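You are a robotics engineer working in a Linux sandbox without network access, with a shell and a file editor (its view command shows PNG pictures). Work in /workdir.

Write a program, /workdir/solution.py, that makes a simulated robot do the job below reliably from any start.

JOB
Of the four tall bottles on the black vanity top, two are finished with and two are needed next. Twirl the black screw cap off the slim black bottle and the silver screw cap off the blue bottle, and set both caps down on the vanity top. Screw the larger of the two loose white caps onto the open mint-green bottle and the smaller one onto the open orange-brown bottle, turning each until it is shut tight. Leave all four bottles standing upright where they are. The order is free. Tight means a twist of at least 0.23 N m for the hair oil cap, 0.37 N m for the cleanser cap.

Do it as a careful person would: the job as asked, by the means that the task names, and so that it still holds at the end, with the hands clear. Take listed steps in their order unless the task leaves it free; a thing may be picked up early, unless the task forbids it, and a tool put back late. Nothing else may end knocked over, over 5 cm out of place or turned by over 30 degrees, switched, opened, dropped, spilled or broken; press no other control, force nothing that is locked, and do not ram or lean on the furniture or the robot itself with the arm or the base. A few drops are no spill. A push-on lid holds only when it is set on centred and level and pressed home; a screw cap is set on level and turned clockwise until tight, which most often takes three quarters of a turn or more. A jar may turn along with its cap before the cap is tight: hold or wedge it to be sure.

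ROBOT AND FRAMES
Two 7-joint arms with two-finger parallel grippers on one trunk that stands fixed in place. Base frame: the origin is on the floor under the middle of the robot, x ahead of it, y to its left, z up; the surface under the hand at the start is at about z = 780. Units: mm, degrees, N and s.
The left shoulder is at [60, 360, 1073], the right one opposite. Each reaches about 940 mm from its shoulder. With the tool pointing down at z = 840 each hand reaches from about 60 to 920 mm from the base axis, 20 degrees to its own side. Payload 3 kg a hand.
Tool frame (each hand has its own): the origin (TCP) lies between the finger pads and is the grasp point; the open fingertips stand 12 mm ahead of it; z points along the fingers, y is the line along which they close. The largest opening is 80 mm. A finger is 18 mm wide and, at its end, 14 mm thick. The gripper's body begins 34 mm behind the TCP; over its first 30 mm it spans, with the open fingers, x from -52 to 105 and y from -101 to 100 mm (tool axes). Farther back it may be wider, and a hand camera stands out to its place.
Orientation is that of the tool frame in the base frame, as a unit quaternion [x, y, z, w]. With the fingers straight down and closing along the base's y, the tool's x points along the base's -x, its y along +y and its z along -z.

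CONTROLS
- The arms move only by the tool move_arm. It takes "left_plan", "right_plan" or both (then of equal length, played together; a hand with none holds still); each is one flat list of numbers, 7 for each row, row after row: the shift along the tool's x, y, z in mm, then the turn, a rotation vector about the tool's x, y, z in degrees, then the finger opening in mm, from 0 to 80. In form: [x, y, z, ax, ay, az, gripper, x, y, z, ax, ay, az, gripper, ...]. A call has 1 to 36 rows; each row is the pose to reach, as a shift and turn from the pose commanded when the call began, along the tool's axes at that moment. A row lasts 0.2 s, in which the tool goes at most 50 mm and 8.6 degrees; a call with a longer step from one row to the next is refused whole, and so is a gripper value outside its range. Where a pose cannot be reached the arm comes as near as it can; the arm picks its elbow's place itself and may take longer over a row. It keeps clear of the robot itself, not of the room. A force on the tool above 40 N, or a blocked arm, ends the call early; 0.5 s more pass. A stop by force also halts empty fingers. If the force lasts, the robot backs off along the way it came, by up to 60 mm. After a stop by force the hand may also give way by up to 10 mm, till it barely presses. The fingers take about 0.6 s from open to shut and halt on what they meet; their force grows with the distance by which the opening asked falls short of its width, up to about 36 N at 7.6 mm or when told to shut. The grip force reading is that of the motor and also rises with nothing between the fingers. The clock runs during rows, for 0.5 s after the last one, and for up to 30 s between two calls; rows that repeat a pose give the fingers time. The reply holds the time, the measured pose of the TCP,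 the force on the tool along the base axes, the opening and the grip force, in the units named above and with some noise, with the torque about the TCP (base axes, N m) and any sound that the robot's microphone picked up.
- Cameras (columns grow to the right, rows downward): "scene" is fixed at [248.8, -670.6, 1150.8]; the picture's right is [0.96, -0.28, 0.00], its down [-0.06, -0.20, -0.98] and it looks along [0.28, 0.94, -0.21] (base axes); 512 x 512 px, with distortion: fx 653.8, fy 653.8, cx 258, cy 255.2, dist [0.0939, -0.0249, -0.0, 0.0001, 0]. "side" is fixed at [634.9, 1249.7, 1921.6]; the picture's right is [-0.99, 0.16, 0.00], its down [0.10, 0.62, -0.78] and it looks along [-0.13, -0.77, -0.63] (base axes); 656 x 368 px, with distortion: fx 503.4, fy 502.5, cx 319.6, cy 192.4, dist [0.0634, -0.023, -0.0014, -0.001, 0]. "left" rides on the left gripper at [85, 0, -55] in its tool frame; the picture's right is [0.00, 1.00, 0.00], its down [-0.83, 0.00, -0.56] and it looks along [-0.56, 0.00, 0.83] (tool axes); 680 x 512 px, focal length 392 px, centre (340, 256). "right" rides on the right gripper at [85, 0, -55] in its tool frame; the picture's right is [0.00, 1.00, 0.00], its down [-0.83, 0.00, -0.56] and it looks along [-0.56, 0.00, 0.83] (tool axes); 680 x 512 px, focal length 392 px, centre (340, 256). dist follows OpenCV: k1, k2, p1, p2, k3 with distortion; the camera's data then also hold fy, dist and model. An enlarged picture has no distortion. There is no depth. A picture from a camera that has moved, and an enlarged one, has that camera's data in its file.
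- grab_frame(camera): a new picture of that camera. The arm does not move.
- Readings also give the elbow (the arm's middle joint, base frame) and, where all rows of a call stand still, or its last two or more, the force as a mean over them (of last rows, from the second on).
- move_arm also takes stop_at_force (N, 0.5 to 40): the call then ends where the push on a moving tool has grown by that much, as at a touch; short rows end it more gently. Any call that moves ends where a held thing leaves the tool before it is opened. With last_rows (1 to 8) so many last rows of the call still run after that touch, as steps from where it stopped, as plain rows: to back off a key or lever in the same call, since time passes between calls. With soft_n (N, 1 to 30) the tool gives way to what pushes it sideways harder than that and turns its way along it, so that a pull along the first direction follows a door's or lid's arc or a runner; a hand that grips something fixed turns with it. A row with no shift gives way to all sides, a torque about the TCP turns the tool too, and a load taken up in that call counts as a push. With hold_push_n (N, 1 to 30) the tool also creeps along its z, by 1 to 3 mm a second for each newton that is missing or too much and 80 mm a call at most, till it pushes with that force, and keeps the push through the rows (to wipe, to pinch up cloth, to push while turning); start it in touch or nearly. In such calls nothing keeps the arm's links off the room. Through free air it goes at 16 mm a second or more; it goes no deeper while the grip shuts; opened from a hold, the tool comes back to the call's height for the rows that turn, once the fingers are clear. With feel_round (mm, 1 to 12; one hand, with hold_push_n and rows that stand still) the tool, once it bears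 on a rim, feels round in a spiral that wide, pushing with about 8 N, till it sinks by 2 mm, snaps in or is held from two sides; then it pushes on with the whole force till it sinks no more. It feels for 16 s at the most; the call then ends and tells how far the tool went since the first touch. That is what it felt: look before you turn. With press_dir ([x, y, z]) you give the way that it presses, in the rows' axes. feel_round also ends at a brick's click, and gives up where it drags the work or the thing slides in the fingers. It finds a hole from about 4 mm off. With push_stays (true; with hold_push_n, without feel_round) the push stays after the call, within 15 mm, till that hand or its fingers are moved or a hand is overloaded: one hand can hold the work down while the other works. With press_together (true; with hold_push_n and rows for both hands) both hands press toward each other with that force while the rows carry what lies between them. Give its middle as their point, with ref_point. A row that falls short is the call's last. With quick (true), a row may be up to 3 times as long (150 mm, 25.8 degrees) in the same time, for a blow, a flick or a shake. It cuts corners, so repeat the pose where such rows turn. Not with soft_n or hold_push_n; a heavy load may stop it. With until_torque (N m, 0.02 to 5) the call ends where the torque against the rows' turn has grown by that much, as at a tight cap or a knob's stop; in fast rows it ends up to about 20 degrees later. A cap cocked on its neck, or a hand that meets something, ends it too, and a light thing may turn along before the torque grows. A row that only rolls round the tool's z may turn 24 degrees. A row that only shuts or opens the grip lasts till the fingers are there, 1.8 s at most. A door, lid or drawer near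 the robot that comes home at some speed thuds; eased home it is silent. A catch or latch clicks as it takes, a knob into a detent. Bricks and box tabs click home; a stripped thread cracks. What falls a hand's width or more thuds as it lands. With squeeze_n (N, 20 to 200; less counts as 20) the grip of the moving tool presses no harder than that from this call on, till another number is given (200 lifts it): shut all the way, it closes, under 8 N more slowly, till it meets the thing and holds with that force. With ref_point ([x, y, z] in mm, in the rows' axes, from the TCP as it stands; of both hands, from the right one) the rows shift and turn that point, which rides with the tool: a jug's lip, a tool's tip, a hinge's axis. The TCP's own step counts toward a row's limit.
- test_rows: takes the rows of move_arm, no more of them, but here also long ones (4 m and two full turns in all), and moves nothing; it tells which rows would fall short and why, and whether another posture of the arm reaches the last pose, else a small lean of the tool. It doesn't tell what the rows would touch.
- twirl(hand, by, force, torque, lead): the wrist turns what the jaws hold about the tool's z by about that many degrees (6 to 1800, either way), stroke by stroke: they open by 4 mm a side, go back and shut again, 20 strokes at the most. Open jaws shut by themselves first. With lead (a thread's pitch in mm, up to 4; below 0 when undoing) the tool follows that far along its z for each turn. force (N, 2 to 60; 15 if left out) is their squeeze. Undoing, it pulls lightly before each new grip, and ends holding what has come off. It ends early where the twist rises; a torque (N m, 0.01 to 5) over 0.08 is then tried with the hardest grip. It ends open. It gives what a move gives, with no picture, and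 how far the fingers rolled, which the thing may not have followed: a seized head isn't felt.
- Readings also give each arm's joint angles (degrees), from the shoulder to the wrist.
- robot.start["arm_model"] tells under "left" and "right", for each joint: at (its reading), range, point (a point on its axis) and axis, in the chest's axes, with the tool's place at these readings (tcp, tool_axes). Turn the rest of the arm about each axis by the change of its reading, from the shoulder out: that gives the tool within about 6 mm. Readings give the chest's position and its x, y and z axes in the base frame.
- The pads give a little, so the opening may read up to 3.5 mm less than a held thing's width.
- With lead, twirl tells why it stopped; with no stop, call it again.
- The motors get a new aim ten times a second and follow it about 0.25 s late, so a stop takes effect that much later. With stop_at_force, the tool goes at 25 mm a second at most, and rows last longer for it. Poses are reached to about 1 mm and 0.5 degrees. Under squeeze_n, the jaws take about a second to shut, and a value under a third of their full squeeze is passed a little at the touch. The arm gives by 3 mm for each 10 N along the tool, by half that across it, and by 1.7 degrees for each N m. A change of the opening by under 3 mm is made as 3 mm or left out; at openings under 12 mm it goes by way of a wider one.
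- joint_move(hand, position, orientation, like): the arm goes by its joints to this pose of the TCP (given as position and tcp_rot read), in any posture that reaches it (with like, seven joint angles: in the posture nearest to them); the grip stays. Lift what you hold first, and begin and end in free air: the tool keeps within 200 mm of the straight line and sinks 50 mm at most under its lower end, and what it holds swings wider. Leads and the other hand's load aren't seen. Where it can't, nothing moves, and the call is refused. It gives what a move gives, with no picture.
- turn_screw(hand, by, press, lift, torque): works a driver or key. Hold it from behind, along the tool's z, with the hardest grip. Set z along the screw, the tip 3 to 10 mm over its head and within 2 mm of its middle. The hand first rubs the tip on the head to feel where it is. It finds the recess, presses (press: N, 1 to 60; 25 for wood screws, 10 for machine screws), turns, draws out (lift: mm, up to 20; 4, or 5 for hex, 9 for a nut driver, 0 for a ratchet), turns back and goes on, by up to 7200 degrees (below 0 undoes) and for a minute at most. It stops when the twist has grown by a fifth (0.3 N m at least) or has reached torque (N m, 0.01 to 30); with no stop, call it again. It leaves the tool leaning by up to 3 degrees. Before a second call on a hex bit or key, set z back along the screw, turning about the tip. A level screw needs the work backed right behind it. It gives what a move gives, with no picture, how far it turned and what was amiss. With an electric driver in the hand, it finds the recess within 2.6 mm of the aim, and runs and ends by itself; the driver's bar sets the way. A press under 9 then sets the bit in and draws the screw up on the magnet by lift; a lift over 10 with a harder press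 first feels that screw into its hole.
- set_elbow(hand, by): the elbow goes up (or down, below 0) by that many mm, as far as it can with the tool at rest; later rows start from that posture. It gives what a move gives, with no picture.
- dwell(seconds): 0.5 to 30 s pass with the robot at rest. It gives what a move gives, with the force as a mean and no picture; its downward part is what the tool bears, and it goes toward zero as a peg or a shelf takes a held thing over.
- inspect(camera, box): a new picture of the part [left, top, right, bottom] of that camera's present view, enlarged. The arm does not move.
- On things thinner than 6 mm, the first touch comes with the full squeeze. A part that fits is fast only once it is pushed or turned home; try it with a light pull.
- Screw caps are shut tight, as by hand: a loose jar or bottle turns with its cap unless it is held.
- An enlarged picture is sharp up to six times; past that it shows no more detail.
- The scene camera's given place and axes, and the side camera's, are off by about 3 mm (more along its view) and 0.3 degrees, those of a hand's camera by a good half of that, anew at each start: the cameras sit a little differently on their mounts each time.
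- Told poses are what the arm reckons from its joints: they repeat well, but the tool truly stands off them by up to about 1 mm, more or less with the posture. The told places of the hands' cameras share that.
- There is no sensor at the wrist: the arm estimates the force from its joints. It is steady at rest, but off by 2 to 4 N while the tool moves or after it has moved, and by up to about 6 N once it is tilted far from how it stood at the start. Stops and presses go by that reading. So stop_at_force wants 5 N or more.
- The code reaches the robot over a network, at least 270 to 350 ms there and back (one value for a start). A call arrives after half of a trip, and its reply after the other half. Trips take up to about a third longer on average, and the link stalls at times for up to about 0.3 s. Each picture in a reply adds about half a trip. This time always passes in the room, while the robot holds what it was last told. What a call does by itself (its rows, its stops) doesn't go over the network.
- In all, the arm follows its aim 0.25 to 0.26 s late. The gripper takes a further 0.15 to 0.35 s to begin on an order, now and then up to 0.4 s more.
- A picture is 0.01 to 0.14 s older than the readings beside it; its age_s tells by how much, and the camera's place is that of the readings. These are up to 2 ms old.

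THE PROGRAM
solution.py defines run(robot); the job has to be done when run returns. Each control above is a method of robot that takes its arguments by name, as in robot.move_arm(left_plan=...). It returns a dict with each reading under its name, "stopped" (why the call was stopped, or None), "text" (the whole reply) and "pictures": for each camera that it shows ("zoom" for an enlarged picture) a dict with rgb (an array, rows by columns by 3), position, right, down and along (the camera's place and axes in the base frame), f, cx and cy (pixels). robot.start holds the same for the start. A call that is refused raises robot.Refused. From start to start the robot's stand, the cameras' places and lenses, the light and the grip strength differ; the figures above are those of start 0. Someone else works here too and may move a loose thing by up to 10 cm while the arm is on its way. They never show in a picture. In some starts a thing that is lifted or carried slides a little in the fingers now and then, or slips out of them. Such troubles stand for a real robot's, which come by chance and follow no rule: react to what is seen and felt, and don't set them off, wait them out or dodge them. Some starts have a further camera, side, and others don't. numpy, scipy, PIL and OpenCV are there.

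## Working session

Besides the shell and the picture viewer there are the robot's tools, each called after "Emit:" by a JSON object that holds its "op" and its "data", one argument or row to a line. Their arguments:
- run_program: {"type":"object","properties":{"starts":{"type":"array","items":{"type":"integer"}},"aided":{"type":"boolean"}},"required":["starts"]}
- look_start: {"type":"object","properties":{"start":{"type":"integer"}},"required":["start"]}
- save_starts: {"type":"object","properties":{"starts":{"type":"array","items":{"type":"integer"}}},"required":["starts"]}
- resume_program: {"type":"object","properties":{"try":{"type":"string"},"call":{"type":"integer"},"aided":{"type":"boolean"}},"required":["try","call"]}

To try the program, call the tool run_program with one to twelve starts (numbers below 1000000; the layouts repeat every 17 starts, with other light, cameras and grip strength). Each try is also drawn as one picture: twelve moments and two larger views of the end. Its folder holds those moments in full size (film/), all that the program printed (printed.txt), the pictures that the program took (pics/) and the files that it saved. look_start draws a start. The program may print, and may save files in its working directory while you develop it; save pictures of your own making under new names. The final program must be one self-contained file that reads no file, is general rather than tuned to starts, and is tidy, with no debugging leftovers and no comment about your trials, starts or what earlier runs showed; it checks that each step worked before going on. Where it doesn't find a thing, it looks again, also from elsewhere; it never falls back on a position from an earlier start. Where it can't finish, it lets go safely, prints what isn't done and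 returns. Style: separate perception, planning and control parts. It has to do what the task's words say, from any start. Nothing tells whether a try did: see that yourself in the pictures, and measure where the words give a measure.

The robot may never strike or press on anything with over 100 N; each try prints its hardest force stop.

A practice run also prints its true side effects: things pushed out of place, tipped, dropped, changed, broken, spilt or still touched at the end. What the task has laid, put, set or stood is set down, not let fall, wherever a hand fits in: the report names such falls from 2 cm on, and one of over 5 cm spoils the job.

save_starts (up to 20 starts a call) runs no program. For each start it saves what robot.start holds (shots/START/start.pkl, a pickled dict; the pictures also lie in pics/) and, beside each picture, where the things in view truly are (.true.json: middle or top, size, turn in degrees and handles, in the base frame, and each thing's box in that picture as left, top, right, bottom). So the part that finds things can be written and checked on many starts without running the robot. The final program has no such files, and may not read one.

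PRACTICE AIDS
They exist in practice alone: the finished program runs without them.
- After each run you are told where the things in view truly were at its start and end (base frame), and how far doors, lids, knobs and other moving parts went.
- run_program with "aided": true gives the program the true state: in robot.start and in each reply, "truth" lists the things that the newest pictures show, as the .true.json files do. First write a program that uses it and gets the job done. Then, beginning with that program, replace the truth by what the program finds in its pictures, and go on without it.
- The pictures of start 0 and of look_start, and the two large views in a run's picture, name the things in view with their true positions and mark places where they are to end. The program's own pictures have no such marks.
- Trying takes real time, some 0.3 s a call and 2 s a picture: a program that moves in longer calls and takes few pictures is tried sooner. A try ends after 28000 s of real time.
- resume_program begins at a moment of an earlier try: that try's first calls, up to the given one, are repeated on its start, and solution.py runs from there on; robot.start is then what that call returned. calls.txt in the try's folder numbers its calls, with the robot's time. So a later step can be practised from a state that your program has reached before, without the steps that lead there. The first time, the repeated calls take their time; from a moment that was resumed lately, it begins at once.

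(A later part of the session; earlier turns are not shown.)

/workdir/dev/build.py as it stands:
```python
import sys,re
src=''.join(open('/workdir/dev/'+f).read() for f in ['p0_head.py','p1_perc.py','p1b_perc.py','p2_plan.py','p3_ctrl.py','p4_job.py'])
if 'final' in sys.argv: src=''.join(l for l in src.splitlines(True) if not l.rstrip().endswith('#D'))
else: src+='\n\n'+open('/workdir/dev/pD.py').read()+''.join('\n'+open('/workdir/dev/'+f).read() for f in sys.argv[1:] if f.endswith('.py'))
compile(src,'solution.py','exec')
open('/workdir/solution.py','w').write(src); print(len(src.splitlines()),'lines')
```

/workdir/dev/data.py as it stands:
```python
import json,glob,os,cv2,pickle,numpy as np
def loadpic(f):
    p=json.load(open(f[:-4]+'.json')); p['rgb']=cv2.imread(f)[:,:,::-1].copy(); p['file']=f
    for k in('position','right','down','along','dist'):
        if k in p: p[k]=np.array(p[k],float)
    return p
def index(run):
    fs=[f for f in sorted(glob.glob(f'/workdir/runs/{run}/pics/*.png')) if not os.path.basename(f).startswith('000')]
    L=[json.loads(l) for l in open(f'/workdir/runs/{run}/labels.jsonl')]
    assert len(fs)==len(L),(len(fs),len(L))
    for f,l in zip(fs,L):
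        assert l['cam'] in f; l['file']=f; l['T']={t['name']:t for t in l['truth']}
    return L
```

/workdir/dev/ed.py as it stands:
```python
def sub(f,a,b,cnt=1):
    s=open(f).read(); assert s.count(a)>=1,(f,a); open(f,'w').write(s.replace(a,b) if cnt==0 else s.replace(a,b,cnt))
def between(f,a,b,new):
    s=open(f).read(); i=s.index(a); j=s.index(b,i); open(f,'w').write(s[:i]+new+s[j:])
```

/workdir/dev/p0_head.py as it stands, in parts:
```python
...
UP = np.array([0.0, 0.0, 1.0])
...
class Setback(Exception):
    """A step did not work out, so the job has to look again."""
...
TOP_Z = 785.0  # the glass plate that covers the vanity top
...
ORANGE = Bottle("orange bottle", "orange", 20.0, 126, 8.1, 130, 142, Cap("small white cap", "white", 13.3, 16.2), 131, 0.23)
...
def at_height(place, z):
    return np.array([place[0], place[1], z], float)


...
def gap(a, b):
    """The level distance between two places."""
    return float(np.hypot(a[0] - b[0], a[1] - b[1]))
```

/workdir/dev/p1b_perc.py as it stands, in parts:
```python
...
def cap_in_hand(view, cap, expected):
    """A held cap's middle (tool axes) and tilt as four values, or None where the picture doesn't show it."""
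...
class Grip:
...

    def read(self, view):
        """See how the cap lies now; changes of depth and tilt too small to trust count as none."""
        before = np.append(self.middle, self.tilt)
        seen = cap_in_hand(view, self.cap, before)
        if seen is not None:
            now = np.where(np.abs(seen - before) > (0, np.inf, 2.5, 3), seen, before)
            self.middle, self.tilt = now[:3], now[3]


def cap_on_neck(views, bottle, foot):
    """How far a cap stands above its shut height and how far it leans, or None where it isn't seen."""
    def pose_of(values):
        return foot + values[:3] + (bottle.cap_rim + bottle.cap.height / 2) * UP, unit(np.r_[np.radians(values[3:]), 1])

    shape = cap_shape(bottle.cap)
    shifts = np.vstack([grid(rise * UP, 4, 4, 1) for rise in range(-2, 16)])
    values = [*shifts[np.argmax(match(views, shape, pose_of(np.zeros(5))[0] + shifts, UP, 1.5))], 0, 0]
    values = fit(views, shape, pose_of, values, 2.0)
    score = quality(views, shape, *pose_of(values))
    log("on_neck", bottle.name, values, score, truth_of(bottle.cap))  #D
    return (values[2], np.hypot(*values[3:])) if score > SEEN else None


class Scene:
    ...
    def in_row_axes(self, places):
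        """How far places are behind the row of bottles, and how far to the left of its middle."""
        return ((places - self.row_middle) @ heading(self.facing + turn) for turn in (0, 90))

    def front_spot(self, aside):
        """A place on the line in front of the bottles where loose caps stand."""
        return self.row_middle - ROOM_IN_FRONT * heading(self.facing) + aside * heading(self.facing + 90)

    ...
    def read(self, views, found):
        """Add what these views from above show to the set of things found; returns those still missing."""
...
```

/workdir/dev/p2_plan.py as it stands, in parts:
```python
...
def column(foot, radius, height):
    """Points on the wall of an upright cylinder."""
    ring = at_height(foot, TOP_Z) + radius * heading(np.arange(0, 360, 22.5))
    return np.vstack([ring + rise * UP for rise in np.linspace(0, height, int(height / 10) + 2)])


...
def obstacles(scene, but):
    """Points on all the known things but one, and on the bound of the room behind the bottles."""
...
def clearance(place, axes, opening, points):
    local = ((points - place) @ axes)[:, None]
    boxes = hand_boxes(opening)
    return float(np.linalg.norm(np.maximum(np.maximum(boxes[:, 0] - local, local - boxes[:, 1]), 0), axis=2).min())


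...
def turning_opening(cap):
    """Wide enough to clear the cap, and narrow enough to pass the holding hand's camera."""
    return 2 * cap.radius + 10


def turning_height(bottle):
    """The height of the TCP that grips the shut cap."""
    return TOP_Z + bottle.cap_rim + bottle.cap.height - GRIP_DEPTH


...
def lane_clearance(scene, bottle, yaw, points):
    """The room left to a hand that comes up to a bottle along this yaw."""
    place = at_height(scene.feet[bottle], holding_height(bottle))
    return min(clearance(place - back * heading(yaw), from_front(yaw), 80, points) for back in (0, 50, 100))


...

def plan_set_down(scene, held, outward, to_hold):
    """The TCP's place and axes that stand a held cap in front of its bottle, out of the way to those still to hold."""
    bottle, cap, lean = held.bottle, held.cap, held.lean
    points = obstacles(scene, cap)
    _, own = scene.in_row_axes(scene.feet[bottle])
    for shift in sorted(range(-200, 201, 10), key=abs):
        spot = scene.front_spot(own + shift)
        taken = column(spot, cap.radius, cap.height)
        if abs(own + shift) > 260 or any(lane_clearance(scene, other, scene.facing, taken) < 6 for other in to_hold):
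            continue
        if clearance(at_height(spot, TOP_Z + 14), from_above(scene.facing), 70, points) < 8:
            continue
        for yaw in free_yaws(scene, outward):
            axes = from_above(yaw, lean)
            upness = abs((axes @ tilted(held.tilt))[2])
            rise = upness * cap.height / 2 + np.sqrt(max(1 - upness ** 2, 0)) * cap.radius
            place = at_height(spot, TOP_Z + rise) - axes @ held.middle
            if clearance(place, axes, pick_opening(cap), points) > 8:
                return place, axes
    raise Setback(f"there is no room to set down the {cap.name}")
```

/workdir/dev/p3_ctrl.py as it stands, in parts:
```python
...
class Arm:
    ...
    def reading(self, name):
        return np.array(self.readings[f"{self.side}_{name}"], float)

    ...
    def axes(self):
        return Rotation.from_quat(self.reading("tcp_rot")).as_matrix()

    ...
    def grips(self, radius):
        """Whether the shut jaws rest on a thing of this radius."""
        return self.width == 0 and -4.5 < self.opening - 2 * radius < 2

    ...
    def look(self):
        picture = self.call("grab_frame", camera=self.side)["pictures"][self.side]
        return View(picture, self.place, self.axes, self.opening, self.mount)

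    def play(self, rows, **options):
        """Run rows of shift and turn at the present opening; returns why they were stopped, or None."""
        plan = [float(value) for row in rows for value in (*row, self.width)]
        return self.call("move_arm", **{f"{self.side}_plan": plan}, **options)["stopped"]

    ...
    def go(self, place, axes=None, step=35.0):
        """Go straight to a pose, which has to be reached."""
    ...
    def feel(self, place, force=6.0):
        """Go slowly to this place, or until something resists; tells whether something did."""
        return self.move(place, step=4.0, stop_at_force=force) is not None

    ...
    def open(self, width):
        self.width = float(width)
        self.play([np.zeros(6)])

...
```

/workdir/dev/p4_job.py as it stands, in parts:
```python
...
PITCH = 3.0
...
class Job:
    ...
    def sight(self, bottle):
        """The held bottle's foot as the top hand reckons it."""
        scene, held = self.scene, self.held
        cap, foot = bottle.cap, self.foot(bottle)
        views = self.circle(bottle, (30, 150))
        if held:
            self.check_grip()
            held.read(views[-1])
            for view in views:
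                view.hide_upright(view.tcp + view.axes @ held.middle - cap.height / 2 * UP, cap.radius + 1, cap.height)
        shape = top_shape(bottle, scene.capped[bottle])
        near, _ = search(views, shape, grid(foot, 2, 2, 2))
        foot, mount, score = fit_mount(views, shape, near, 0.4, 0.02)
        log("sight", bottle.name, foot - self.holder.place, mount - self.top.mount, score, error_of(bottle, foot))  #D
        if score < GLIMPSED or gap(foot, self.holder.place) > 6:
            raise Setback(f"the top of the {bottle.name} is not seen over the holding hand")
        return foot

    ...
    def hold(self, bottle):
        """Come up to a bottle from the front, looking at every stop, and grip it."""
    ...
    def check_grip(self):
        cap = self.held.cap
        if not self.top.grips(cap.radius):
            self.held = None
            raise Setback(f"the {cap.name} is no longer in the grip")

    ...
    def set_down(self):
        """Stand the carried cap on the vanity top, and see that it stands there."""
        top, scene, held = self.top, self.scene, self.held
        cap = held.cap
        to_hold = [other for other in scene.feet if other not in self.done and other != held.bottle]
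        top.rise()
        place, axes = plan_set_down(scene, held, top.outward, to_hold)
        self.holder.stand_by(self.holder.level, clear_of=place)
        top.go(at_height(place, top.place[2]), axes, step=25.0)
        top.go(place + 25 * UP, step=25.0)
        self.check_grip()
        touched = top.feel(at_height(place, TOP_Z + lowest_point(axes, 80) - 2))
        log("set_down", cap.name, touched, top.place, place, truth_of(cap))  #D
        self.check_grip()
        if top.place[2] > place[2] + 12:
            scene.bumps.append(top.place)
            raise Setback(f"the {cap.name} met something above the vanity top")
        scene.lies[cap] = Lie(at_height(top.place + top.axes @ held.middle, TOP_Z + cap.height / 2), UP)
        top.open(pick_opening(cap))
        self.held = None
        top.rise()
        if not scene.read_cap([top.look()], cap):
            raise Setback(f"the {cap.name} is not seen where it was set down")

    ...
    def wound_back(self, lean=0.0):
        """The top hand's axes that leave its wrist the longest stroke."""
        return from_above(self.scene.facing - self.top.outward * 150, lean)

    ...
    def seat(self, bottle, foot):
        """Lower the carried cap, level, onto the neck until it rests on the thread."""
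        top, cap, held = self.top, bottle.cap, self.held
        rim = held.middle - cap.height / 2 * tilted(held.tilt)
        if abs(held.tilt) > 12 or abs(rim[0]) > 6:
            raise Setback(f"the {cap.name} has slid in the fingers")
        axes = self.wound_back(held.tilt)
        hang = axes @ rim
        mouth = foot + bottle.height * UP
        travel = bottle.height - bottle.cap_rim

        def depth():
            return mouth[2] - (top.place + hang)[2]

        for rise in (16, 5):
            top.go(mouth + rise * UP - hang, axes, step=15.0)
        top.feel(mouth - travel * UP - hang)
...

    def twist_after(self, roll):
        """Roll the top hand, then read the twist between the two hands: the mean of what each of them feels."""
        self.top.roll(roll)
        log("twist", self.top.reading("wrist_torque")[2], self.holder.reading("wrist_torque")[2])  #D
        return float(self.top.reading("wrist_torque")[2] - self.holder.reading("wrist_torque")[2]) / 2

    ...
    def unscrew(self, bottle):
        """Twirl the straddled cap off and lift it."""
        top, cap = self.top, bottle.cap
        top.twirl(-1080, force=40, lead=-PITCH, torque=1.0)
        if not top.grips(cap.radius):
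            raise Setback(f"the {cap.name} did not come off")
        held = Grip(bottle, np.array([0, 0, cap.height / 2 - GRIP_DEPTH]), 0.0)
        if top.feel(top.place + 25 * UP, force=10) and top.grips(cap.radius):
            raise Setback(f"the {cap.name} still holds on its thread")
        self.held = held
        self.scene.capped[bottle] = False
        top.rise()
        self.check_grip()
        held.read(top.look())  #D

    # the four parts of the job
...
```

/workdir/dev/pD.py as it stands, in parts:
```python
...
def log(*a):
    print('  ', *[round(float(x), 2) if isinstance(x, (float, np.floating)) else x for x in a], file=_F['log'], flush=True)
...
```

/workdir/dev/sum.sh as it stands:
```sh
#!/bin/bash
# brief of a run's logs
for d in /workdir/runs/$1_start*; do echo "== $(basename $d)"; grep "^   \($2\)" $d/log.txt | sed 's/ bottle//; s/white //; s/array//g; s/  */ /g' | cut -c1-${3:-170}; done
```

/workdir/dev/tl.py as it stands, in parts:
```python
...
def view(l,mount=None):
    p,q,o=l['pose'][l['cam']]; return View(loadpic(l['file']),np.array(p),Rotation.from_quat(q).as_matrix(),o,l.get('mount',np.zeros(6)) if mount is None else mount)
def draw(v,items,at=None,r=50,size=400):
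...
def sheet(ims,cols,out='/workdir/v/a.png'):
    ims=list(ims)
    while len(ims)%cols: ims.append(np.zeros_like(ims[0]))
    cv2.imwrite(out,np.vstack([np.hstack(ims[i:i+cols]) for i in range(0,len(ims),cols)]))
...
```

```bash
cd /workdir; python3 - <<'EOF'
import json,glob
for l in open('runs/026_start4/labels.jsonl'):
    d=json.loads(l)
    if d['tag']=='circle': print(d['n'],[ (t['centre'],t['tilt']) for t in d['truth'] if t['name']=='hair oil cap'], d['pose']['right'][0])
EOF
ls runs/026_start4/pics | grep png | tr '\n' ' ' | cut -c1-900; cat dev/tl.py; cat mont.py
```

```text
126 [([623.0, -180.0, 977.0], 0)] [623.2, -179.9, 986.3]
128 [([623.0, -180.0, 976.0], 0)] [622.6, -180.1, 985.9]
182 [([623.0, -181.0, 980.0], 0)] [623.4, -181.3, 985.9]
184 [([623.0, -181.0, 981.0], 0)] [622.6, -180.9, 986.9]
229 [([532.0, -189.0, 793.0], 0)] [523.7, 242.0, 860.0]
231 [([532.0, -189.0, 793.0], 0)] [523.7, 242.0, 860.0]
000_left.png 000_right.png 000_scene.png 000_side.png 003_left.png 004_right.png 037_left.png 040_left.png 042_left.png 045_left.png 047_left.png 054_left.png 055_right.png 059_left.png 061_left.png 064_left.png 067_left.png 069_left.png 076_right.png 078_right.png 081_right.png 083_right.png 086_right.png 096_right.png 099_right.png 101_right.png 115_right.png 124_left.png 125_right.png 132_right.png 134_right.png 136_right.png 146_left.png 148_left.png 150_left.png 152_left.png 156_right.png 158_right.png 180_right.png 188_left.png 189_right.png 196_right.png 198_right.png 200_right.png 209_left.png 211_left.png 213_left.png 215_left.png 218_right.png 221_right.png 243_right.png 251_left.png 252_right.png 261_right.png 263_right.png 265_right.png 267_right.png 270_left.png 272_left.png 280_left.png 
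import sys,time,os
_src=''.join(open('/workdir/dev/'+f).read() for f in ['p0_head.py','p1_perc.py','p1b_perc.py','p2_plan.py'])
exec(''.join(l for l in _src.splitlines(True) if not l.rstrip().endswith('#D')))
from data import *
np.set_printoptions(precision=2,suppress=True,linewidth=200)
NM={BLACK:'styling gel',BLUE:'toner',GREEN:'cleanser',ORANGE:'hair oil'}
BY={v:k for k,v in NM.items()}
def view(l,mount=None):
    p,q,o=l['pose'][l['cam']]; return View(loadpic(l['file']),np.array(p),Rotation.from_quat(q).as_matrix(),o,l.get('mount',np.zeros(6)) if mount is None else mount)
def draw(v,items,at=None,r=50,size=400):
    im=np.ascontiguousarray((255*(v.rgb/255)**.7).astype('u1')[:,:,::-1]); im[v.open==0]=im[v.open==0]*[1,.6,.6]
    c=np.array([340,256.]); k=1
    if at is not None:
        c=v.project(at); k=size/2/(r*v.scale(at))
        im=cv2.warpAffine(im,np.array([[k,0,size/2-k*c[0]],[0,k,size/2-k*c[1]]]),(size,size),flags=cv2.INTER_CUBIC)
    for j,(shape,o,a) in enumerate(items):
        for part in shape:
            for px in outline(v,part,o,a,2)[0][0]:
                if at is not None: px=(px-c)*k+size/2
                cv2.circle(im,tuple(np.round(px*16).astype(int)),16,[(0,0,255),(0,255,255),(255,0,255)][j%3],-1,cv2.LINE_AA,4)
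    return im
def sheet(ims,cols,out='/workdir/v/a.png'):
    ims=list(ims)
    while len(ims)%cols: ims.append(np.zeros_like(ims[0]))
    cv2.imwrite(out,np.vstack([np.hstack(ims[i:i+cols]) for i in range(0,len(ims),cols)]))
def T(l,nm): return np.array(l['T'][nm]['centre'])
import sys,cv2,numpy as np
def mont(files,out,cols,w):
    ims=[]
    for f in files:
        im=cv2.imread(f)
        if im is None: im=np.zeros((300,400,3),np.uint8)
        im=cv2.resize(im,(w,int(w*im.shape[0]/im.shape[1])),interpolation=cv2.INTER_AREA)
        cv2.putText(im,f[-28:],(3,14),cv2.FONT_HERSHEY_SIMPLEX,0.45,(0,255,255),1)
        ims.append(im)
    h=max(i.shape[0] for i in ims)
    ims=[np.vstack([i,np.zeros((h-i.shape[0],w,3),np.uint8)]) for i in ims]
    while len(ims)%cols: ims.append(np.zeros_like(ims[0]))
    cv2.imwrite(out,np.vstack([np.hstack(ims[i:i+cols]) for i in range(0,len(ims),cols)]))
if __name__=='__main__':
    mont(sys.argv[4:],sys.argv[1],int(sys.argv[2]),int(sys.argv[3]))
```

```bash
cd /workdir/dev; cat data.py; cat > t9.py <<'EOF'
from tl import *
import json,glob
ls=[json.loads(l) for l in open('/workdir/runs/026_start4/labels.jsonl')]
fs=[f for f in sorted(glob.glob('/workdir/runs/026_start4/pics/*.png')) if '/000_' not in f]
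ims=[]
for l,f in zip(ls,fs):
    if l['n'] in (126,128,182,184):
        l['file']=f; v=view(l); cap=ORANGE.cap
        r=cap_in_hand(v,cap,np.array([0,0,6.1,0.])); print(l['n'],f[-14:],r)
        ims.append(draw(v,[],v.tcp+v.axes@[0,0,8],32,330))
sheet(ims,4)
EOF
python3 t9.py
```

```text
import json,glob,os,cv2,pickle,numpy as np
def loadpic(f):
    p=json.load(open(f[:-4]+'.json')); p['rgb']=cv2.imread(f)[:,:,::-1].copy(); p['file']=f
    for k in('position','right','down','along','dist'):
        if k in p: p[k]=np.array(p[k],float)
    return p
def index(run):
    fs=[f for f in sorted(glob.glob(f'/workdir/runs/{run}/pics/*.png')) if not os.path.basename(f).startswith('000')]
    L=[json.loads(l) for l in open(f'/workdir/runs/{run}/labels.jsonl')]
    assert len(fs)==len(L),(len(fs),len(L))
    for f,l in zip(fs,L):
        assert l['cam'] in f; l['file']=f; l['T']={t['name']:t for t in l['truth']}
    return L
126 /156_right.png [ 1.36 -0.43  7.3  -1.43]
128 /158_right.png None
182 /218_right.png [ 0.69 -0.49  4.62 -1.26]
184 /221_right.png [ 1.77  0.8   4.4  -1.12]
```

View /workdir/v/a.png

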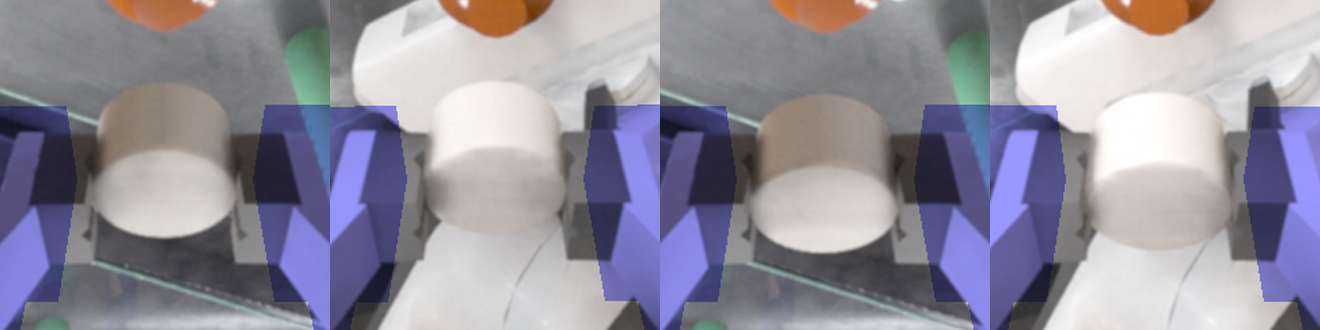

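```bash
cd /workdir/dev; cat > e10.py <<'EOF'
from ed import *
P,J,L,C='p1b_perc.py','p4_job.py','p2_plan.py','p3_ctrl.py'
between(P,'    def read(self, view):\n        """See how','def cap_on_neck','''    def read(self, view, least_shift=0.0):
        """See how the cap lies now; changes too small to trust count as none."""
        before = np.append(self.middle, self.tilt)
        seen = cap_in_hand(view, self.cap, before)
        if seen is not None:
            now = np.where(np.abs(seen - before) > (least_shift, np.inf, 2.5, 3), seen, before)
            self.middle, self.tilt = now[:3], now[3]


''')
sub(J,'''            held.read(views[-1])
''','''            held.read(views[0])
            held.read(views[1], least_shift=2.0)  # here the white holding hand lies behind the white cap
''')
between(J,'        hang = axes @ rim\n','    def twist_after','''        on_mouth = foot + bottle.height * UP - axes @ rim
        travel = bottle.height - bottle.cap_rim
        for rise in (20, 9):
            top.go(on_mouth + rise * UP, axes, step=15.0)
        top.feel(on_mouth - travel * UP)
        touch = max(top.place[2], on_mouth[2])  # a cap that has slid down in the fingers touches early
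        log("seat", cap.name, held.tilt, rim, on_mouth[2] - top.place[2], top.reading("ft_force"))  #D
        if touch - top.place[2] < travel / 4 and top.grips(cap.radius):
            top.play([np.zeros(6)] * 5, hold_push_n=8, feel_round=4)
            log("felt", top.place - on_mouth)  #D
        self.check_grip()
        if touch - top.place[2] < travel / 4:
            raise Setback(f"the {cap.name} did not go onto the neck")
        self.held = None
        self.scene.capped[bottle] = True
        place = at_height(foot, turning_height(bottle) + PITCH)
        if gap(top.place, foot) > 1.5 or abs(top.place[2] - place[2]) > 2.5 or abs(held.tilt) > 2:
            top.open(turning_opening(cap))
            for rise in (4, 0):
                top.go(place + rise * UP, self.wound_back(), step=5.0)

''')
sub(C,'step=4.0, stop_at_force','step=3.0, stop_at_force')
between(L,'def plan_set_down','        if clearance(at_height(spot','''def plan_set_down(scene, held, outward, to_hold):
    """The TCP's place and axes that stand a held cap near its bottle, if possible out of the way to those still to hold."""
    bottle, cap, lean = held.bottle, held.cap, held.lean
    points = obstacles(scene, cap)
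    _, own = scene.in_row_axes(scene.feet[bottle])

    def blocked_lanes(spot):
        return sum(lane_clearance(scene, other, scene.facing, column(spot, cap.radius, cap.height)) < 6 for other in to_hold)

    spots = [scene.front_spot(own + shift) for shift in sorted(range(-300, 301, 10), key=abs) if abs(own + shift) < 260]
    for spot in sorted(spots, key=blocked_lanes):
''')
sub(J,'        held.read(top.look())  #D\n','')
sub(J,'        touched = top.feel(at_height(place, TOP_Z','        top.feel(at_height(place, TOP_Z')
sub(J,'cap.name, touched, top.place','cap.name, top.place')
EOF
python3 e10.py; python3 build.py; sed -n '/^def plan_set_down/,$p' p2_plan.py | tail -16
```

```text
1322 lines
        return sum(lane_clearance(scene, other, scene.facing, column(spot, cap.radius, cap.height)) < 6 for other in to_hold)

    spots = [scene.front_spot(own + shift) for shift in sorted(range(-300, 301, 10), key=abs) if abs(own + shift) < 260]
    for spot in sorted(spots, key=blocked_lanes):
        if clearance(at_height(spot, TOP_Z + 14), from_above(scene.facing), 70, points) < 8:
            continue
        for yaw in free_yaws(scene, outward):
            axes = from_above(yaw, lean)
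            upness = abs((axes @ tilted(held.tilt))[2])
            rise = upness * cap.height / 2 + np.sqrt(max(1 - upness ** 2, 0)) * cap.radius
            place = at_height(spot, TOP_Z + rise) - axes @ held.middle
            if clearance(place, axes, pick_opening(cap), points) > 8:
                return place, axes
    raise Setback(f"there is no room to set down the {cap.name}")
```

Emit:
{"op": "run_program", "data": {
  "starts": [101,102,103,104,105,106]
}}

```text
start 101: the program ran to its end; ended at 535 s after 235 calls; force stops 0; side effects: none; picture: runs/027_start101/film.png
truly, at the start (base frame, mm): styling gel bottle middle [647.0, 172.0, 861.0], turned -94.0 degrees; toner bottle middle [639.0, 42.0, 851.0], turned -94.0 degrees; cleanser bottle middle [631.0, -88.0, 863.0], turned -94.0 degrees; hair oil bottle middle [623.0, -217.0, 856.0], turned -94.0 degrees; styling gel cap middle [647.0, 172.0, 932.0], turned -94.0 degrees; toner cap middle [639.0, 42.0, 914.0], turned -94.0 degrees; hair oil cap middle [533.0, -213.0, 793.0], turned -94.0 degrees; trinket box lid middle [914.0, 348.0, 1029.0], turned to -0.0 degrees (shut 0.0, open 95.0); serum cap middle [877.0, 328.0, 906.0], turned -94.0 degrees; trinket box middle [914.0, 348.0, 996.0], turned -94.0 degrees; cuticle oil cap middle [897.0, 225.0, 864.0], turned -94.0 degrees; night cream cap middle [884.0, 378.0, 891.0], turned -94.0 degrees; serum bottle middle [877.0, 328.0, 857.0], turned -94.0 degrees; dahlia hair clip middle [443.0, -505.0, 796.0], turned -137.0 degrees; cleanser cap middle [541.0, -83.0, 799.0], turned -94.0 degrees; glass plate middle [672.0, -30.0, 782.0], turned -92.0 degrees
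truly, at the end (base frame, mm): styling gel bottle middle [646.0, 173.0, 861.0], turned -93.0 degrees; toner bottle middle [640.0, 42.0, 851.0], turned -93.0 degrees; cleanser bottle middle [631.0, -87.0, 863.0], turned -94.0 degrees; hair oil bottle middle [622.0, -217.0, 856.0], turned -94.0 degrees; hair oil cap middle [622.0, -217.0, 924.0], turned 153.0 degrees; cleanser cap middle [631.0, -87.0, 937.0], turned 155.0 degrees; styling gel cap middle [560.0, 178.0, 797.0], turned -124.0 degrees; potted succulent middle [806.0, -414.0, 880.0], turned -94.0 degrees; dahlia hair clip middle [443.0, -505.0, 796.0], turned -137.0 degrees; trinket box lid middle [914.0, 348.0, 1029.0], turned to -0.0 degrees (shut 0.0, open 95.0); claw clip jaw middle [848.0, -542.0, 1020.0], turned to -0.0 degrees (shut 0.0, open 38.0); mini claw clip middle [793.0, -597.0, 998.0], turned -137.0 degrees; eye pencil middle [894.0, 472.0, 1026.0], turned -94.0 degrees; trinket box middle [914.0, 348.0, 996.0], turned -94.0 degrees; black perfume bottle middle [883.0, 529.0, 1177.0], turned -94.0 degrees; claw clip middle [852.0, -530.0, 997.0], turned -137.0 degrees
truly, parts that move: trinket box lid turns from 0 (shut) to 95 (open) degrees: -0 at the start, -0 to -0 on the way, -0 at the end; end vanity drawer slides from 0 (shut) to 281 (open) mm: 0 at the start, 0 to 0 on the way, 0 at the end; mirror dimmer key slides from 0 (shut) to 2 (open) mm: -0 at the start, -0 to -0 on the way, -0 at the end; mirror power key slides from 0 (shut) to 2 (open) mm: -0 at the start, -0 to -0 on the way, -0 at the end; mirror colour key slides from 0 (shut) to 2 (open) mm: -0 at the start, -0 to -0 on the way, -0 at the end; wide vanity drawer slides from 0 (shut) to 281 (open) mm: 24 at the start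, 24 to 24 on the way, 24 at the end; contour palette lid turns from 0 (shut) to 130 (open) degrees: -0 at the start, -0 to -0 on the way, -0 at the end; blush palette lid turns from 0 (shut) to 130 (open) degrees: -0 at the start, -0 to -0 on the way, -0 at the end
The large white cap bore a twist of 0.54 N m.
The small white cap bore a twist of 0.41 N m.
Done: two bottles uncapped, two shut tight.

start 102: the program ran to its end; ended at 540 s after 232 calls; force stops 0; side effects: none; picture: runs/027_start102/film.png
truly, at the start (base frame, mm): styling gel bottle middle [557.0, 278.0, 861.0], turned -85.0 degrees; toner bottle middle [569.0, 148.0, 851.0], turned -85.0 degrees; cleanser bottle middle [581.0, 19.0, 863.0], turned -85.0 degrees; hair oil bottle middle [594.0, -111.0, 856.0], turned -85.0 degrees; styling gel cap middle [557.0, 278.0, 932.0], turned -85.0 degrees; toner cap middle [569.0, 148.0, 914.0], turned -85.0 degrees; buffing brush middle [755.0, 501.0, 1224.0], turned -85.0 degrees; powder brush middle [782.0, 472.0, 1232.0], turned -84.0 degrees; trinket box lid middle [792.0, 493.0, 1029.0], turned to -0.0 degrees (shut 0.0, open 95.0); brush holder middle [791.0, 507.0, 1183.0], turned -85.0 degrees; brow pencil cap middle [779.0, 534.0, 1063.0], turned -85.0 degrees; liner brush middle [751.0, 538.0, 1223.0], turned -85.0 degrees; trinket box middle [792.0, 493.0, 996.0], turned -85.0 degrees; blush brush middle [804.0, 495.0, 1228.0], turned -85.0 degrees; serum cap middle [759.0, 468.0, 906.0], turned -85.0 degrees; eyeshadow brush middle [775.0, 543.0, 1238.0], turned -85.0 degrees
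truly, at the end (base frame, mm): styling gel bottle middle [557.0, 278.0, 861.0], turned -85.0 degrees; toner bottle middle [570.0, 149.0, 851.0], turned -85.0 degrees; cleanser bottle middle [581.0, 19.0, 863.0], turned -85.0 degrees; hair oil bottle middle [594.0, -110.0, 856.0], turned -85.0 degrees; hair oil cap middle [594.0, -110.0, 924.0], turned 160.0 degrees; buffing brush middle [755.0, 501.0, 1224.0], turned -85.0 degrees; dahlia hair clip middle [761.0, -524.0, 1074.0], turned -128.0 degrees; lily hair clip middle [812.0, -466.0, 1095.0], turned -128.0 degrees; lily hair clip middle [743.0, -554.0, 1193.0], turned -128.0 degrees; powder brush middle [782.0, 472.0, 1232.0], turned -84.0 degrees; rose hair clip middle [838.0, -425.0, 1163.0], turned -128.0 degrees; mini claw clip middle [798.0, -490.0, 1177.0], turned -128.0 degrees; liner brush middle [751.0, 538.0, 1223.0], turned -85.0 degrees; claw clip jaw middle [721.0, -587.0, 1139.0], turned to -0.0 degrees (shut 0.0, open 38.0); brush holder middle [791.0, 507.0, 1183.0], turned -85.0 degrees; claw clip middle [712.0, -591.0, 1120.0], turned -128.0 degrees
truly, parts that move: trinket box lid turns from 0 (shut) to 95 (open) degrees: -0 at the start, -0 to -0 on the way, -0 at the end; claw clip jaw turns from 0 (shut) to 38 (open) degrees: -0 at the start, -0 to -0 on the way, -0 at the end; mirror power key slides from 0 (shut) to 2 (open) mm: -0 at the start, -0 to -0 on the way, -0 at the end; mirror dimmer key slides from 0 (shut) to 2 (open) mm: -0 at the start, -0 to -0 on the way, -0 at the end; mirror colour key slides from 0 (shut) to 2 (open) mm: -0 at the start, -0 to -0 on the way, -0 at the end; end vanity drawer slides from 0 (shut) to 281 (open) mm: 0 at the start, 0 to 0 on the way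, 0 at the end; contour palette lid turns from 0 (shut) to 130 (open) degrees: -0 at the start, -0 to -0 on the way, -0 at the end; wide vanity drawer slides from 0 (shut) to 281 (open) mm: 24 at the start, 24 to 24 on the way, 24 at the end
The large white cap bore a twist of 0.57 N m.
The small white cap bore a twist of 0.43 N m.
Done: two bottles uncapped, two shut tight.

start 103: the program ran to its end; ended at 542 s after 226 calls; force stops 0; side effects: none; picture: runs/027_start103/film.png
truly, at the start (base frame, mm): styling gel bottle middle [625.0, 113.0, 861.0], turned -95.0 degrees; toner bottle middle [615.0, -17.0, 851.0], turned -95.0 degrees; cleanser bottle middle [604.0, -146.0, 863.0], turned -95.0 degrees; hair oil bottle middle [594.0, -276.0, 856.0], turned -95.0 degrees; styling gel cap middle [625.0, 113.0, 932.0], turned -95.0 degrees; toner cap middle [615.0, -17.0, 914.0], turned -95.0 degrees; powder brush middle [881.0, 265.0, 1232.0], turned -95.0 degrees; buffing brush middle [859.0, 298.0, 1224.0], turned -95.0 degrees; liner brush middle [862.0, 335.0, 1223.0], turned -95.0 degrees; brush holder middle [896.0, 298.0, 1183.0], turned -95.0 degrees; blush brush middle [907.0, 284.0, 1228.0], turned -95.0 degrees; eyeshadow brush middle [886.0, 337.0, 1238.0], turned -95.0 degrees; trinket box lid middle [894.0, 284.0, 1029.0], turned to -0.0 degrees (shut 0.0, open 95.0); brow pencil cap middle [889.0, 327.0, 1063.0], turned -95.0 degrees; contour brush middle [931.0, 290.0, 1236.0], turned -95.0 degrees; brow brush middle [910.0, 333.0, 1224.0], turned -95.0 degrees
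truly, at the end (base frame, mm): styling gel bottle middle [625.0, 113.0, 861.0], turned -94.0 degrees; toner bottle middle [616.0, -17.0, 851.0], turned -94.0 degrees; cleanser bottle middle [605.0, -146.0, 863.0], turned -96.0 degrees; hair oil bottle middle [595.0, -276.0, 856.0], turned -94.0 degrees; hair oil cap middle [595.0, -276.0, 924.0], turned 148.0 degrees; cleanser cap middle [605.0, -146.0, 937.0], turned 155.0 degrees; liner brush middle [862.0, 335.0, 1223.0], turned -95.0 degrees; buffing brush middle [859.0, 298.0, 1224.0], turned -95.0 degrees; brow pencil cap middle [889.0, 327.0, 1063.0], turned -95.0 degrees; black perfume bottle middle [867.0, 466.0, 1177.0], turned -95.0 degrees; brush holder middle [896.0, 298.0, 1183.0], turned -95.0 degrees; eye pencil middle [877.0, 409.0, 1026.0], turned -95.0 degrees; eyeshadow brush middle [886.0, 337.0, 1238.0], turned -95.0 degrees; potted succulent middle [774.0, -475.0, 880.0], turned -95.0 degrees; eye pencil cap middle [880.0, 445.0, 1073.0], turned -95.0 degrees; styling gel cap middle [534.0, 119.0, 797.0], turned -125.0 degrees
truly, parts that move: trinket box lid turns from 0 (shut) to 95 (open) degrees: -0 at the start, -0 to -0 on the way, -0 at the end; claw clip jaw turns from 0 (shut) to 38 (open) degrees: -0 at the start, -0 to -0 on the way, -0 at the end; claw clip jaw turns from 0 (shut) to 38 (open) degrees: -0 at the start, -0 to -0 on the way, -0 at the end; mirror power key slides from 0 (shut) to 2 (open) mm: -0 at the start, -0 to -0 on the way, -0 at the end; mirror dimmer key slides from 0 (shut) to 2 (open) mm: -0 at the start, -0 to -0 on the way, -0 at the end; mirror colour key slides from 0 (shut) to 2 (open) mm: -0 at the start, -0 to -0 on the way, -0 at the end; wide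 vanity drawer slides from 0 (shut) to 281 (open) mm: 24 at the start, 24 to 24 on the way, 24 at the end; contour palette lid turns from 0 (shut) to 130 (open) degrees: -0 at the start, -0 to -0 on the way, -0 at the end
The large white cap bore a twist of 0.51 N m.
The small white cap bore a twist of 0.37 N m.
Done: two bottles uncapped, two shut tight.

start 104: the program ran to its end; ended at 547 s after 245 calls; force stops 0; side effects: none; picture: runs/027_start104/film.png
truly, at the start (base frame, mm): styling gel bottle middle [615.0, 113.0, 861.0], turned -97.0 degrees; toner bottle middle [600.0, -16.0, 851.0], turned -97.0 degrees; cleanser bottle middle [585.0, -146.0, 863.0], turned -97.0 degrees; hair oil bottle middle [570.0, -275.0, 856.0], turned -97.0 degrees; hair oil cap middle [480.0, -265.0, 793.0], turned -97.0 degrees; cleanser cap middle [495.0, -136.0, 799.0], turned -97.0 degrees; toner cap middle [600.0, -16.0, 914.0], turned -97.0 degrees; glass plate middle [629.0, -90.0, 782.0], turned -95.0 degrees; potted succulent middle [742.0, -480.0, 880.0], turned -97.0 degrees; end vanity drawer middle [545.0, -297.0, 682.0], slid to 0.0 (shut 0.0, open 281.0); dahlia hair clip middle [375.0, -552.0, 796.0], turned -140.0 degrees; cherry lip oil cap middle [800.0, -343.0, 848.0], turned -97.0 degrees; lemon lip oil cap middle [798.0, -384.0, 847.0], turned -97.0 degrees; coral lip oil cap middle [819.0, -328.0, 861.0], turned -97.0 degrees; cherry lip oil bottle middle [800.0, -343.0, 825.0], turned -97.0 degrees; lemon lip oil bottle middle [798.0, -384.0, 825.0], turned -97.0 degrees
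truly, at the end (base frame, mm): styling gel bottle middle [615.0, 112.0, 861.0], turned -97.0 degrees; toner bottle middle [599.0, -16.0, 851.0], turned -96.0 degrees; cleanser bottle middle [585.0, -145.0, 863.0], turned -97.0 degrees; hair oil bottle middle [570.0, -274.0, 856.0], turned -97.0 degrees; hair oil cap middle [570.0, -274.0, 924.0], turned 144.0 degrees; cleanser cap middle [585.0, -145.0, 937.0], turned 152.0 degrees; potted succulent middle [742.0, -480.0, 880.0], turned -97.0 degrees; brush holder middle [892.0, 288.0, 1183.0], turned -97.0 degrees; rose hair clip middle [743.0, -634.0, 1163.0], turned -140.0 degrees; powder brush middle [876.0, 255.0, 1232.0], turned -97.0 degrees; styling gel cap middle [529.0, 122.0, 797.0], turned -139.0 degrees; trinket box lid middle [891.0, 274.0, 1029.0], turned to -0.0 degrees (shut 0.0, open 95.0); lily hair clip middle [827.0, -568.0, 1105.0], turned -140.0 degrees; lily hair clip middle [708.0, -668.0, 1095.0], turned -140.0 degrees; mini claw clip middle [783.0, -611.0, 1118.0], turned -140.0 degrees; cherry lip oil cap middle [800.0, -343.0, 848.0], turned -97.0 degrees
truly, parts that move: end vanity drawer slides from 0 (shut) to 281 (open) mm: 0 at the start, 0 to 0 on the way, 0 at the end; trinket box lid turns from 0 (shut) to 95 (open) degrees: -0 at the start, -0 to -0 on the way, -0 at the end; claw clip jaw turns from 0 (shut) to 38 (open) degrees: -0 at the start, -0 to -0 on the way, -0 at the end; claw clip jaw turns from 0 (shut) to 38 (open) degrees: -0 at the start, -0 to -0 on the way, -0 at the end; claw clip jaw turns from 0 (shut) to 38 (open) degrees: -0 at the start, -0 to -0 on the way, -0 at the end; mirror power key slides from 0 (shut) to 2 (open) mm: -0 at the start, -0 to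 -0 on the way, -0 at the end; mirror dimmer key slides from 0 (shut) to 2 (open) mm: -0 at the start, -0 to -0 on the way, -0 at the end; mirror colour key slides from 0 (shut) to 2 (open) mm: -0 at the start, -0 to -0 on the way, -0 at the end
The large white cap bore a twist of 0.53 N m.
The small white cap bore a twist of 0.34 N m.
Done: two bottles uncapped, two shut tight.

start 105: the program ran to its end; ended at 551 s after 242 calls; force stops 0; side effects: none; picture: runs/027_start105/film.png
truly, at the start (base frame, mm): styling gel bottle middle [596.0, 167.0, 861.0], turned -96.0 degrees; toner bottle middle [583.0, 37.0, 851.0], turned -96.0 degrees; cleanser bottle middle [569.0, -92.0, 863.0], turned -96.0 degrees; hair oil bottle middle [556.0, -221.0, 856.0], turned -96.0 degrees; styling gel cap middle [596.0, 167.0, 932.0], turned -96.0 degrees; buffing brush middle [835.0, 346.0, 1224.0], turned -96.0 degrees; powder brush middle [856.0, 312.0, 1232.0], turned -96.0 degrees; toner cap middle [583.0, 37.0, 914.0], turned -96.0 degrees; hair oil cap middle [466.0, -213.0, 793.0], turned -96.0 degrees; liner brush middle [839.0, 383.0, 1223.0], turned -96.0 degrees; brush holder middle [872.0, 345.0, 1183.0], turned -96.0 degrees; blush brush middle [882.0, 330.0, 1228.0], turned -96.0 degrees; trinket box lid middle [870.0, 331.0, 1029.0], turned to -0.0 degrees (shut 0.0, open 95.0); brow pencil cap middle [865.0, 374.0, 1063.0], turned -96.0 degrees; potted succulent middle [730.0, -425.0, 880.0], turned -96.0 degrees; brow brush middle [887.0, 379.0, 1224.0], turned -96.0 degrees
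truly, at the end (base frame, mm): styling gel bottle middle [597.0, 167.0, 861.0], turned -96.0 degrees; toner bottle middle [583.0, 38.0, 851.0], turned -96.0 degrees; cleanser bottle middle [569.0, -92.0, 863.0], turned -96.0 degrees; hair oil bottle middle [556.0, -222.0, 856.0], turned -96.0 degrees; hair oil cap middle [556.0, -222.0, 924.0], turned 144.0 degrees; cleanser cap middle [569.0, -92.0, 937.0], turned 153.0 degrees; buffing brush middle [835.0, 346.0, 1224.0], turned -96.0 degrees; liner brush middle [839.0, 383.0, 1223.0], turned -96.0 degrees; potted succulent middle [730.0, -425.0, 880.0], turned -96.0 degrees; brow pencil cap middle [865.0, 374.0, 1063.0], turned -96.0 degrees; brush holder middle [872.0, 345.0, 1183.0], turned -96.0 degrees; claw clip jaw middle [768.0, -555.0, 1020.0], turned to -0.0 degrees (shut 0.0, open 38.0); powder brush middle [856.0, 312.0, 1232.0], turned -96.0 degrees; styling gel cap middle [508.0, 176.0, 797.0], turned -135.0 degrees; trinket box lid middle [870.0, 331.0, 1029.0], turned to -0.0 degrees (shut 0.0, open 95.0); eyeshadow brush middle [863.0, 384.0, 1238.0], turned -96.0 degrees
truly, parts that move: trinket box lid turns from 0 (shut) to 95 (open) degrees: -0 at the start, -0 to -0 on the way, -0 at the end; end vanity drawer slides from 0 (shut) to 281 (open) mm: 0 at the start, 0 to 0 on the way, 0 at the end; mirror dimmer key slides from 0 (shut) to 2 (open) mm: -0 at the start, -0 to -0 on the way, -0 at the end; mirror power key slides from 0 (shut) to 2 (open) mm: -0 at the start, -0 to -0 on the way, -0 at the end; mirror colour key slides from 0 (shut) to 2 (open) mm: -0 at the start, -0 to -0 on the way, -0 at the end; wide vanity drawer slides from 0 (shut) to 281 (open) mm: 24 at the start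, 24 to 24 on the way, 24 at the end; contour palette lid turns from 0 (shut) to 130 (open) degrees: -0 at the start, -0 to -0 on the way, -0 at the end; blush palette lid turns from 0 (shut) to 130 (open) degrees: -0 at the start, -0 to -0 on the way, -0 at the end
The large white cap bore a twist of 0.56 N m.
The small white cap bore a twist of 0.41 N m.
Done: two bottles uncapped, two shut tight.

start 106: the program ran to its end; ended at 527 s after 237 calls; force stops 0; side effects: none; picture: runs/027_start106/film.png
truly, at the start (base frame, mm): styling gel bottle middle [587.0, 209.0, 861.0], turned -85.0 degrees; toner bottle middle [598.0, 79.0, 851.0], turned -85.0 degrees; cleanser bottle middle [610.0, -50.0, 863.0], turned -85.0 degrees; hair oil bottle middle [621.0, -180.0, 856.0], turned -85.0 degrees; styling gel cap middle [587.0, 209.0, 932.0], turned -85.0 degrees; toner cap middle [598.0, 79.0, 914.0], turned -85.0 degrees; hair oil cap middle [532.0, -188.0, 793.0], turned -85.0 degrees; potted succulent middle [832.0, -346.0, 880.0], turned -85.0 degrees; trinket box lid middle [824.0, 423.0, 1029.0], turned to -0.0 degrees (shut 0.0, open 95.0); buffing brush middle [787.0, 431.0, 1224.0], turned -85.0 degrees; powder brush middle [814.0, 402.0, 1232.0], turned -85.0 degrees; trinket box middle [824.0, 423.0, 996.0], turned -85.0 degrees; serum cap middle [791.0, 398.0, 906.0], turned -85.0 degrees; brush holder middle [823.0, 437.0, 1183.0], turned -85.0 degrees; cuticle oil cap middle [826.0, 299.0, 864.0], turned -85.0 degrees; brow pencil cap middle [812.0, 464.0, 1063.0], turned -85.0 degrees
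truly, at the end (base frame, mm): styling gel bottle middle [587.0, 209.0, 861.0], turned -85.0 degrees; toner bottle middle [599.0, 79.0, 851.0], turned -85.0 degrees; cleanser bottle middle [610.0, -50.0, 863.0], turned -87.0 degrees; hair oil bottle middle [622.0, -180.0, 856.0], turned -85.0 degrees; hair oil cap middle [622.0, -180.0, 924.0], turned 160.0 degrees; buffing brush middle [787.0, 431.0, 1224.0], turned -85.0 degrees; liner brush middle [784.0, 468.0, 1223.0], turned -85.0 degrees; brush holder middle [823.0, 437.0, 1183.0], turned -85.0 degrees; powder brush middle [814.0, 402.0, 1232.0], turned -85.0 degrees; brow pencil cap middle [812.0, 464.0, 1063.0], turned -85.0 degrees; trinket box lid middle [824.0, 423.0, 1029.0], turned to -0.0 degrees (shut 0.0, open 95.0); cleanser cap middle [610.0, -50.0, 937.0], turned 163.0 degrees; eyeshadow brush middle [808.0, 473.0, 1238.0], turned -85.0 degrees; blush brush middle [836.0, 424.0, 1228.0], turned -85.0 degrees; lip gloss cap middle [829.0, 473.0, 1069.0], turned -85.0 degrees; trinket box middle [824.0, 423.0, 996.0], turned -85.0 degrees
truly, parts that move: trinket box lid turns from 0 (shut) to 95 (open) degrees: -0 at the start, -0 to -0 on the way, -0 at the end; claw clip jaw turns from 0 (shut) to 38 (open) degrees: -0 at the start, -0 to -0 on the way, -0 at the end; mirror power key slides from 0 (shut) to 2 (open) mm: -0 at the start, -0 to -0 on the way, -0 at the end; mirror dimmer key slides from 0 (shut) to 2 (open) mm: -0 at the start, -0 to -0 on the way, -0 at the end; mirror colour key slides from 0 (shut) to 2 (open) mm: -0 at the start, -0 to -0 on the way, -0 at the end; wide vanity drawer slides from 0 (shut) to 281 (open) mm: 24 at the start, 24 to 24 on the way, 24 at the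 end; contour palette lid turns from 0 (shut) to 130 (open) degrees: -0 at the start, -0 to -0 on the way, -0 at the end; end vanity drawer slides from 0 (shut) to 281 (open) mm: 0 at the start, 0 to 0 on the way, 0 at the end
The large white cap bore a twist of 0.61 N m.
The small white cap bore a twist of 0.46 N m.
Done: two bottles uncapped, two shut tight.
```

```bash
cd /workdir; dev/sum.sh 027 'seat \|felt\|set_down' 110 | sed 's/None//' | tr '\n' ';' | sed 's/==/\n/g'; echo; python3 mont.py v/a.png 3 400 $(for s in 101 102 103 104 105 106; do ls runs/027_start$s/pics/*left.png | tail -1; done)
```

```text
 027_start101; seat large cap -0.12 [ 0.33 0. 26.4 ] 15.5 [0.2 0. 0.9]; seat small cap -0.0 [ 0.76 -0. 14.2 ] 8.3 [ 2.5 -1.8 5. ]; set_down black cap [560.6 177.7 807.5] [559.6 177.56 808. ] ; set_down silver cap [551.8 45.9 814. ] [551.67 46.67 813. ] ;
 027_start102; seat large cap -0.02 [ 0.04 -0. 25.9 ] 15.0 [ 0.8 -0.3 0.7]; seat small cap 0.22 [ 0.74 -0. 14. ] -0.2 [-0.5 0.8 -2.1]; felt [ 2.07 -0.91 -8. ]; set_down black cap [471.2 269.5 810.3] [469.12 269.66 808. ] ; set_down silver cap [482. 140.6 813.2] [481.2 140.64 813. ] ;
 027_start103; seat large cap -0.11 [ 1.37 -0. 26.1 ] 14.9 [ 0.7 -0.7 1. ]; seat small cap -0.11 [ 2.2 0. 14.2] 0.1 [-0.6 0.4 0.4]; felt [ 1.23 -0.08 -8.1 ]; set_down black cap [534.2 118.9 807.9] [534.42 119.53 808. ] ; set_down silver cap [525.9 -10.7 812.9] [525.18 -10.63 813. ] ;
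 027_start104; seat large cap 0.12 [ 0.26 0. 26.6 ] 15.2 [0.8 0.5 0.3]; seat small cap 0.12 [ 1.15 -0. 14.3 ] 8.1 [ 0.7 -0.1 0.7]; set_down black cap [529.1 122.4 808.2] [528.29 122.75 808. ] ; set_down silver cap [513.8 -6.1 813.6] [513.13 -6.23 813. ] ;
 027_start105; seat large cap -0.22 [ 0.49 -0. 25.6 ] 15.3 [-1.4 0.4 1.9]; seat small cap -0.01 [ 0.82 -0. 14.1 ] 0.2 [-2.5 1.7 1.7]; felt [ 1.91 -1.23 -8.3 ]; set_down black cap [507.7 176.1 807.9] [506.91 176.22 808. ] ; set_down silver cap [493.7 48.4 813.3] [493.53 48.32 813. ] ;
 027_start106; seat large cap 0.23 [ 0.32 0. 25.6 ] 15.0 [ 0.3 -0.6 -1.3]; seat small cap -0.46 [ 1.23 0. 13.8 ] 8.41 [-0.9 -1. 1.1]; set_down black cap [500. 200.6 807.4] [500.37 200.98 808. ] ; set_down silver cap [512.8 70.9 811.8] [512.64 70.78 813. ] ;
```

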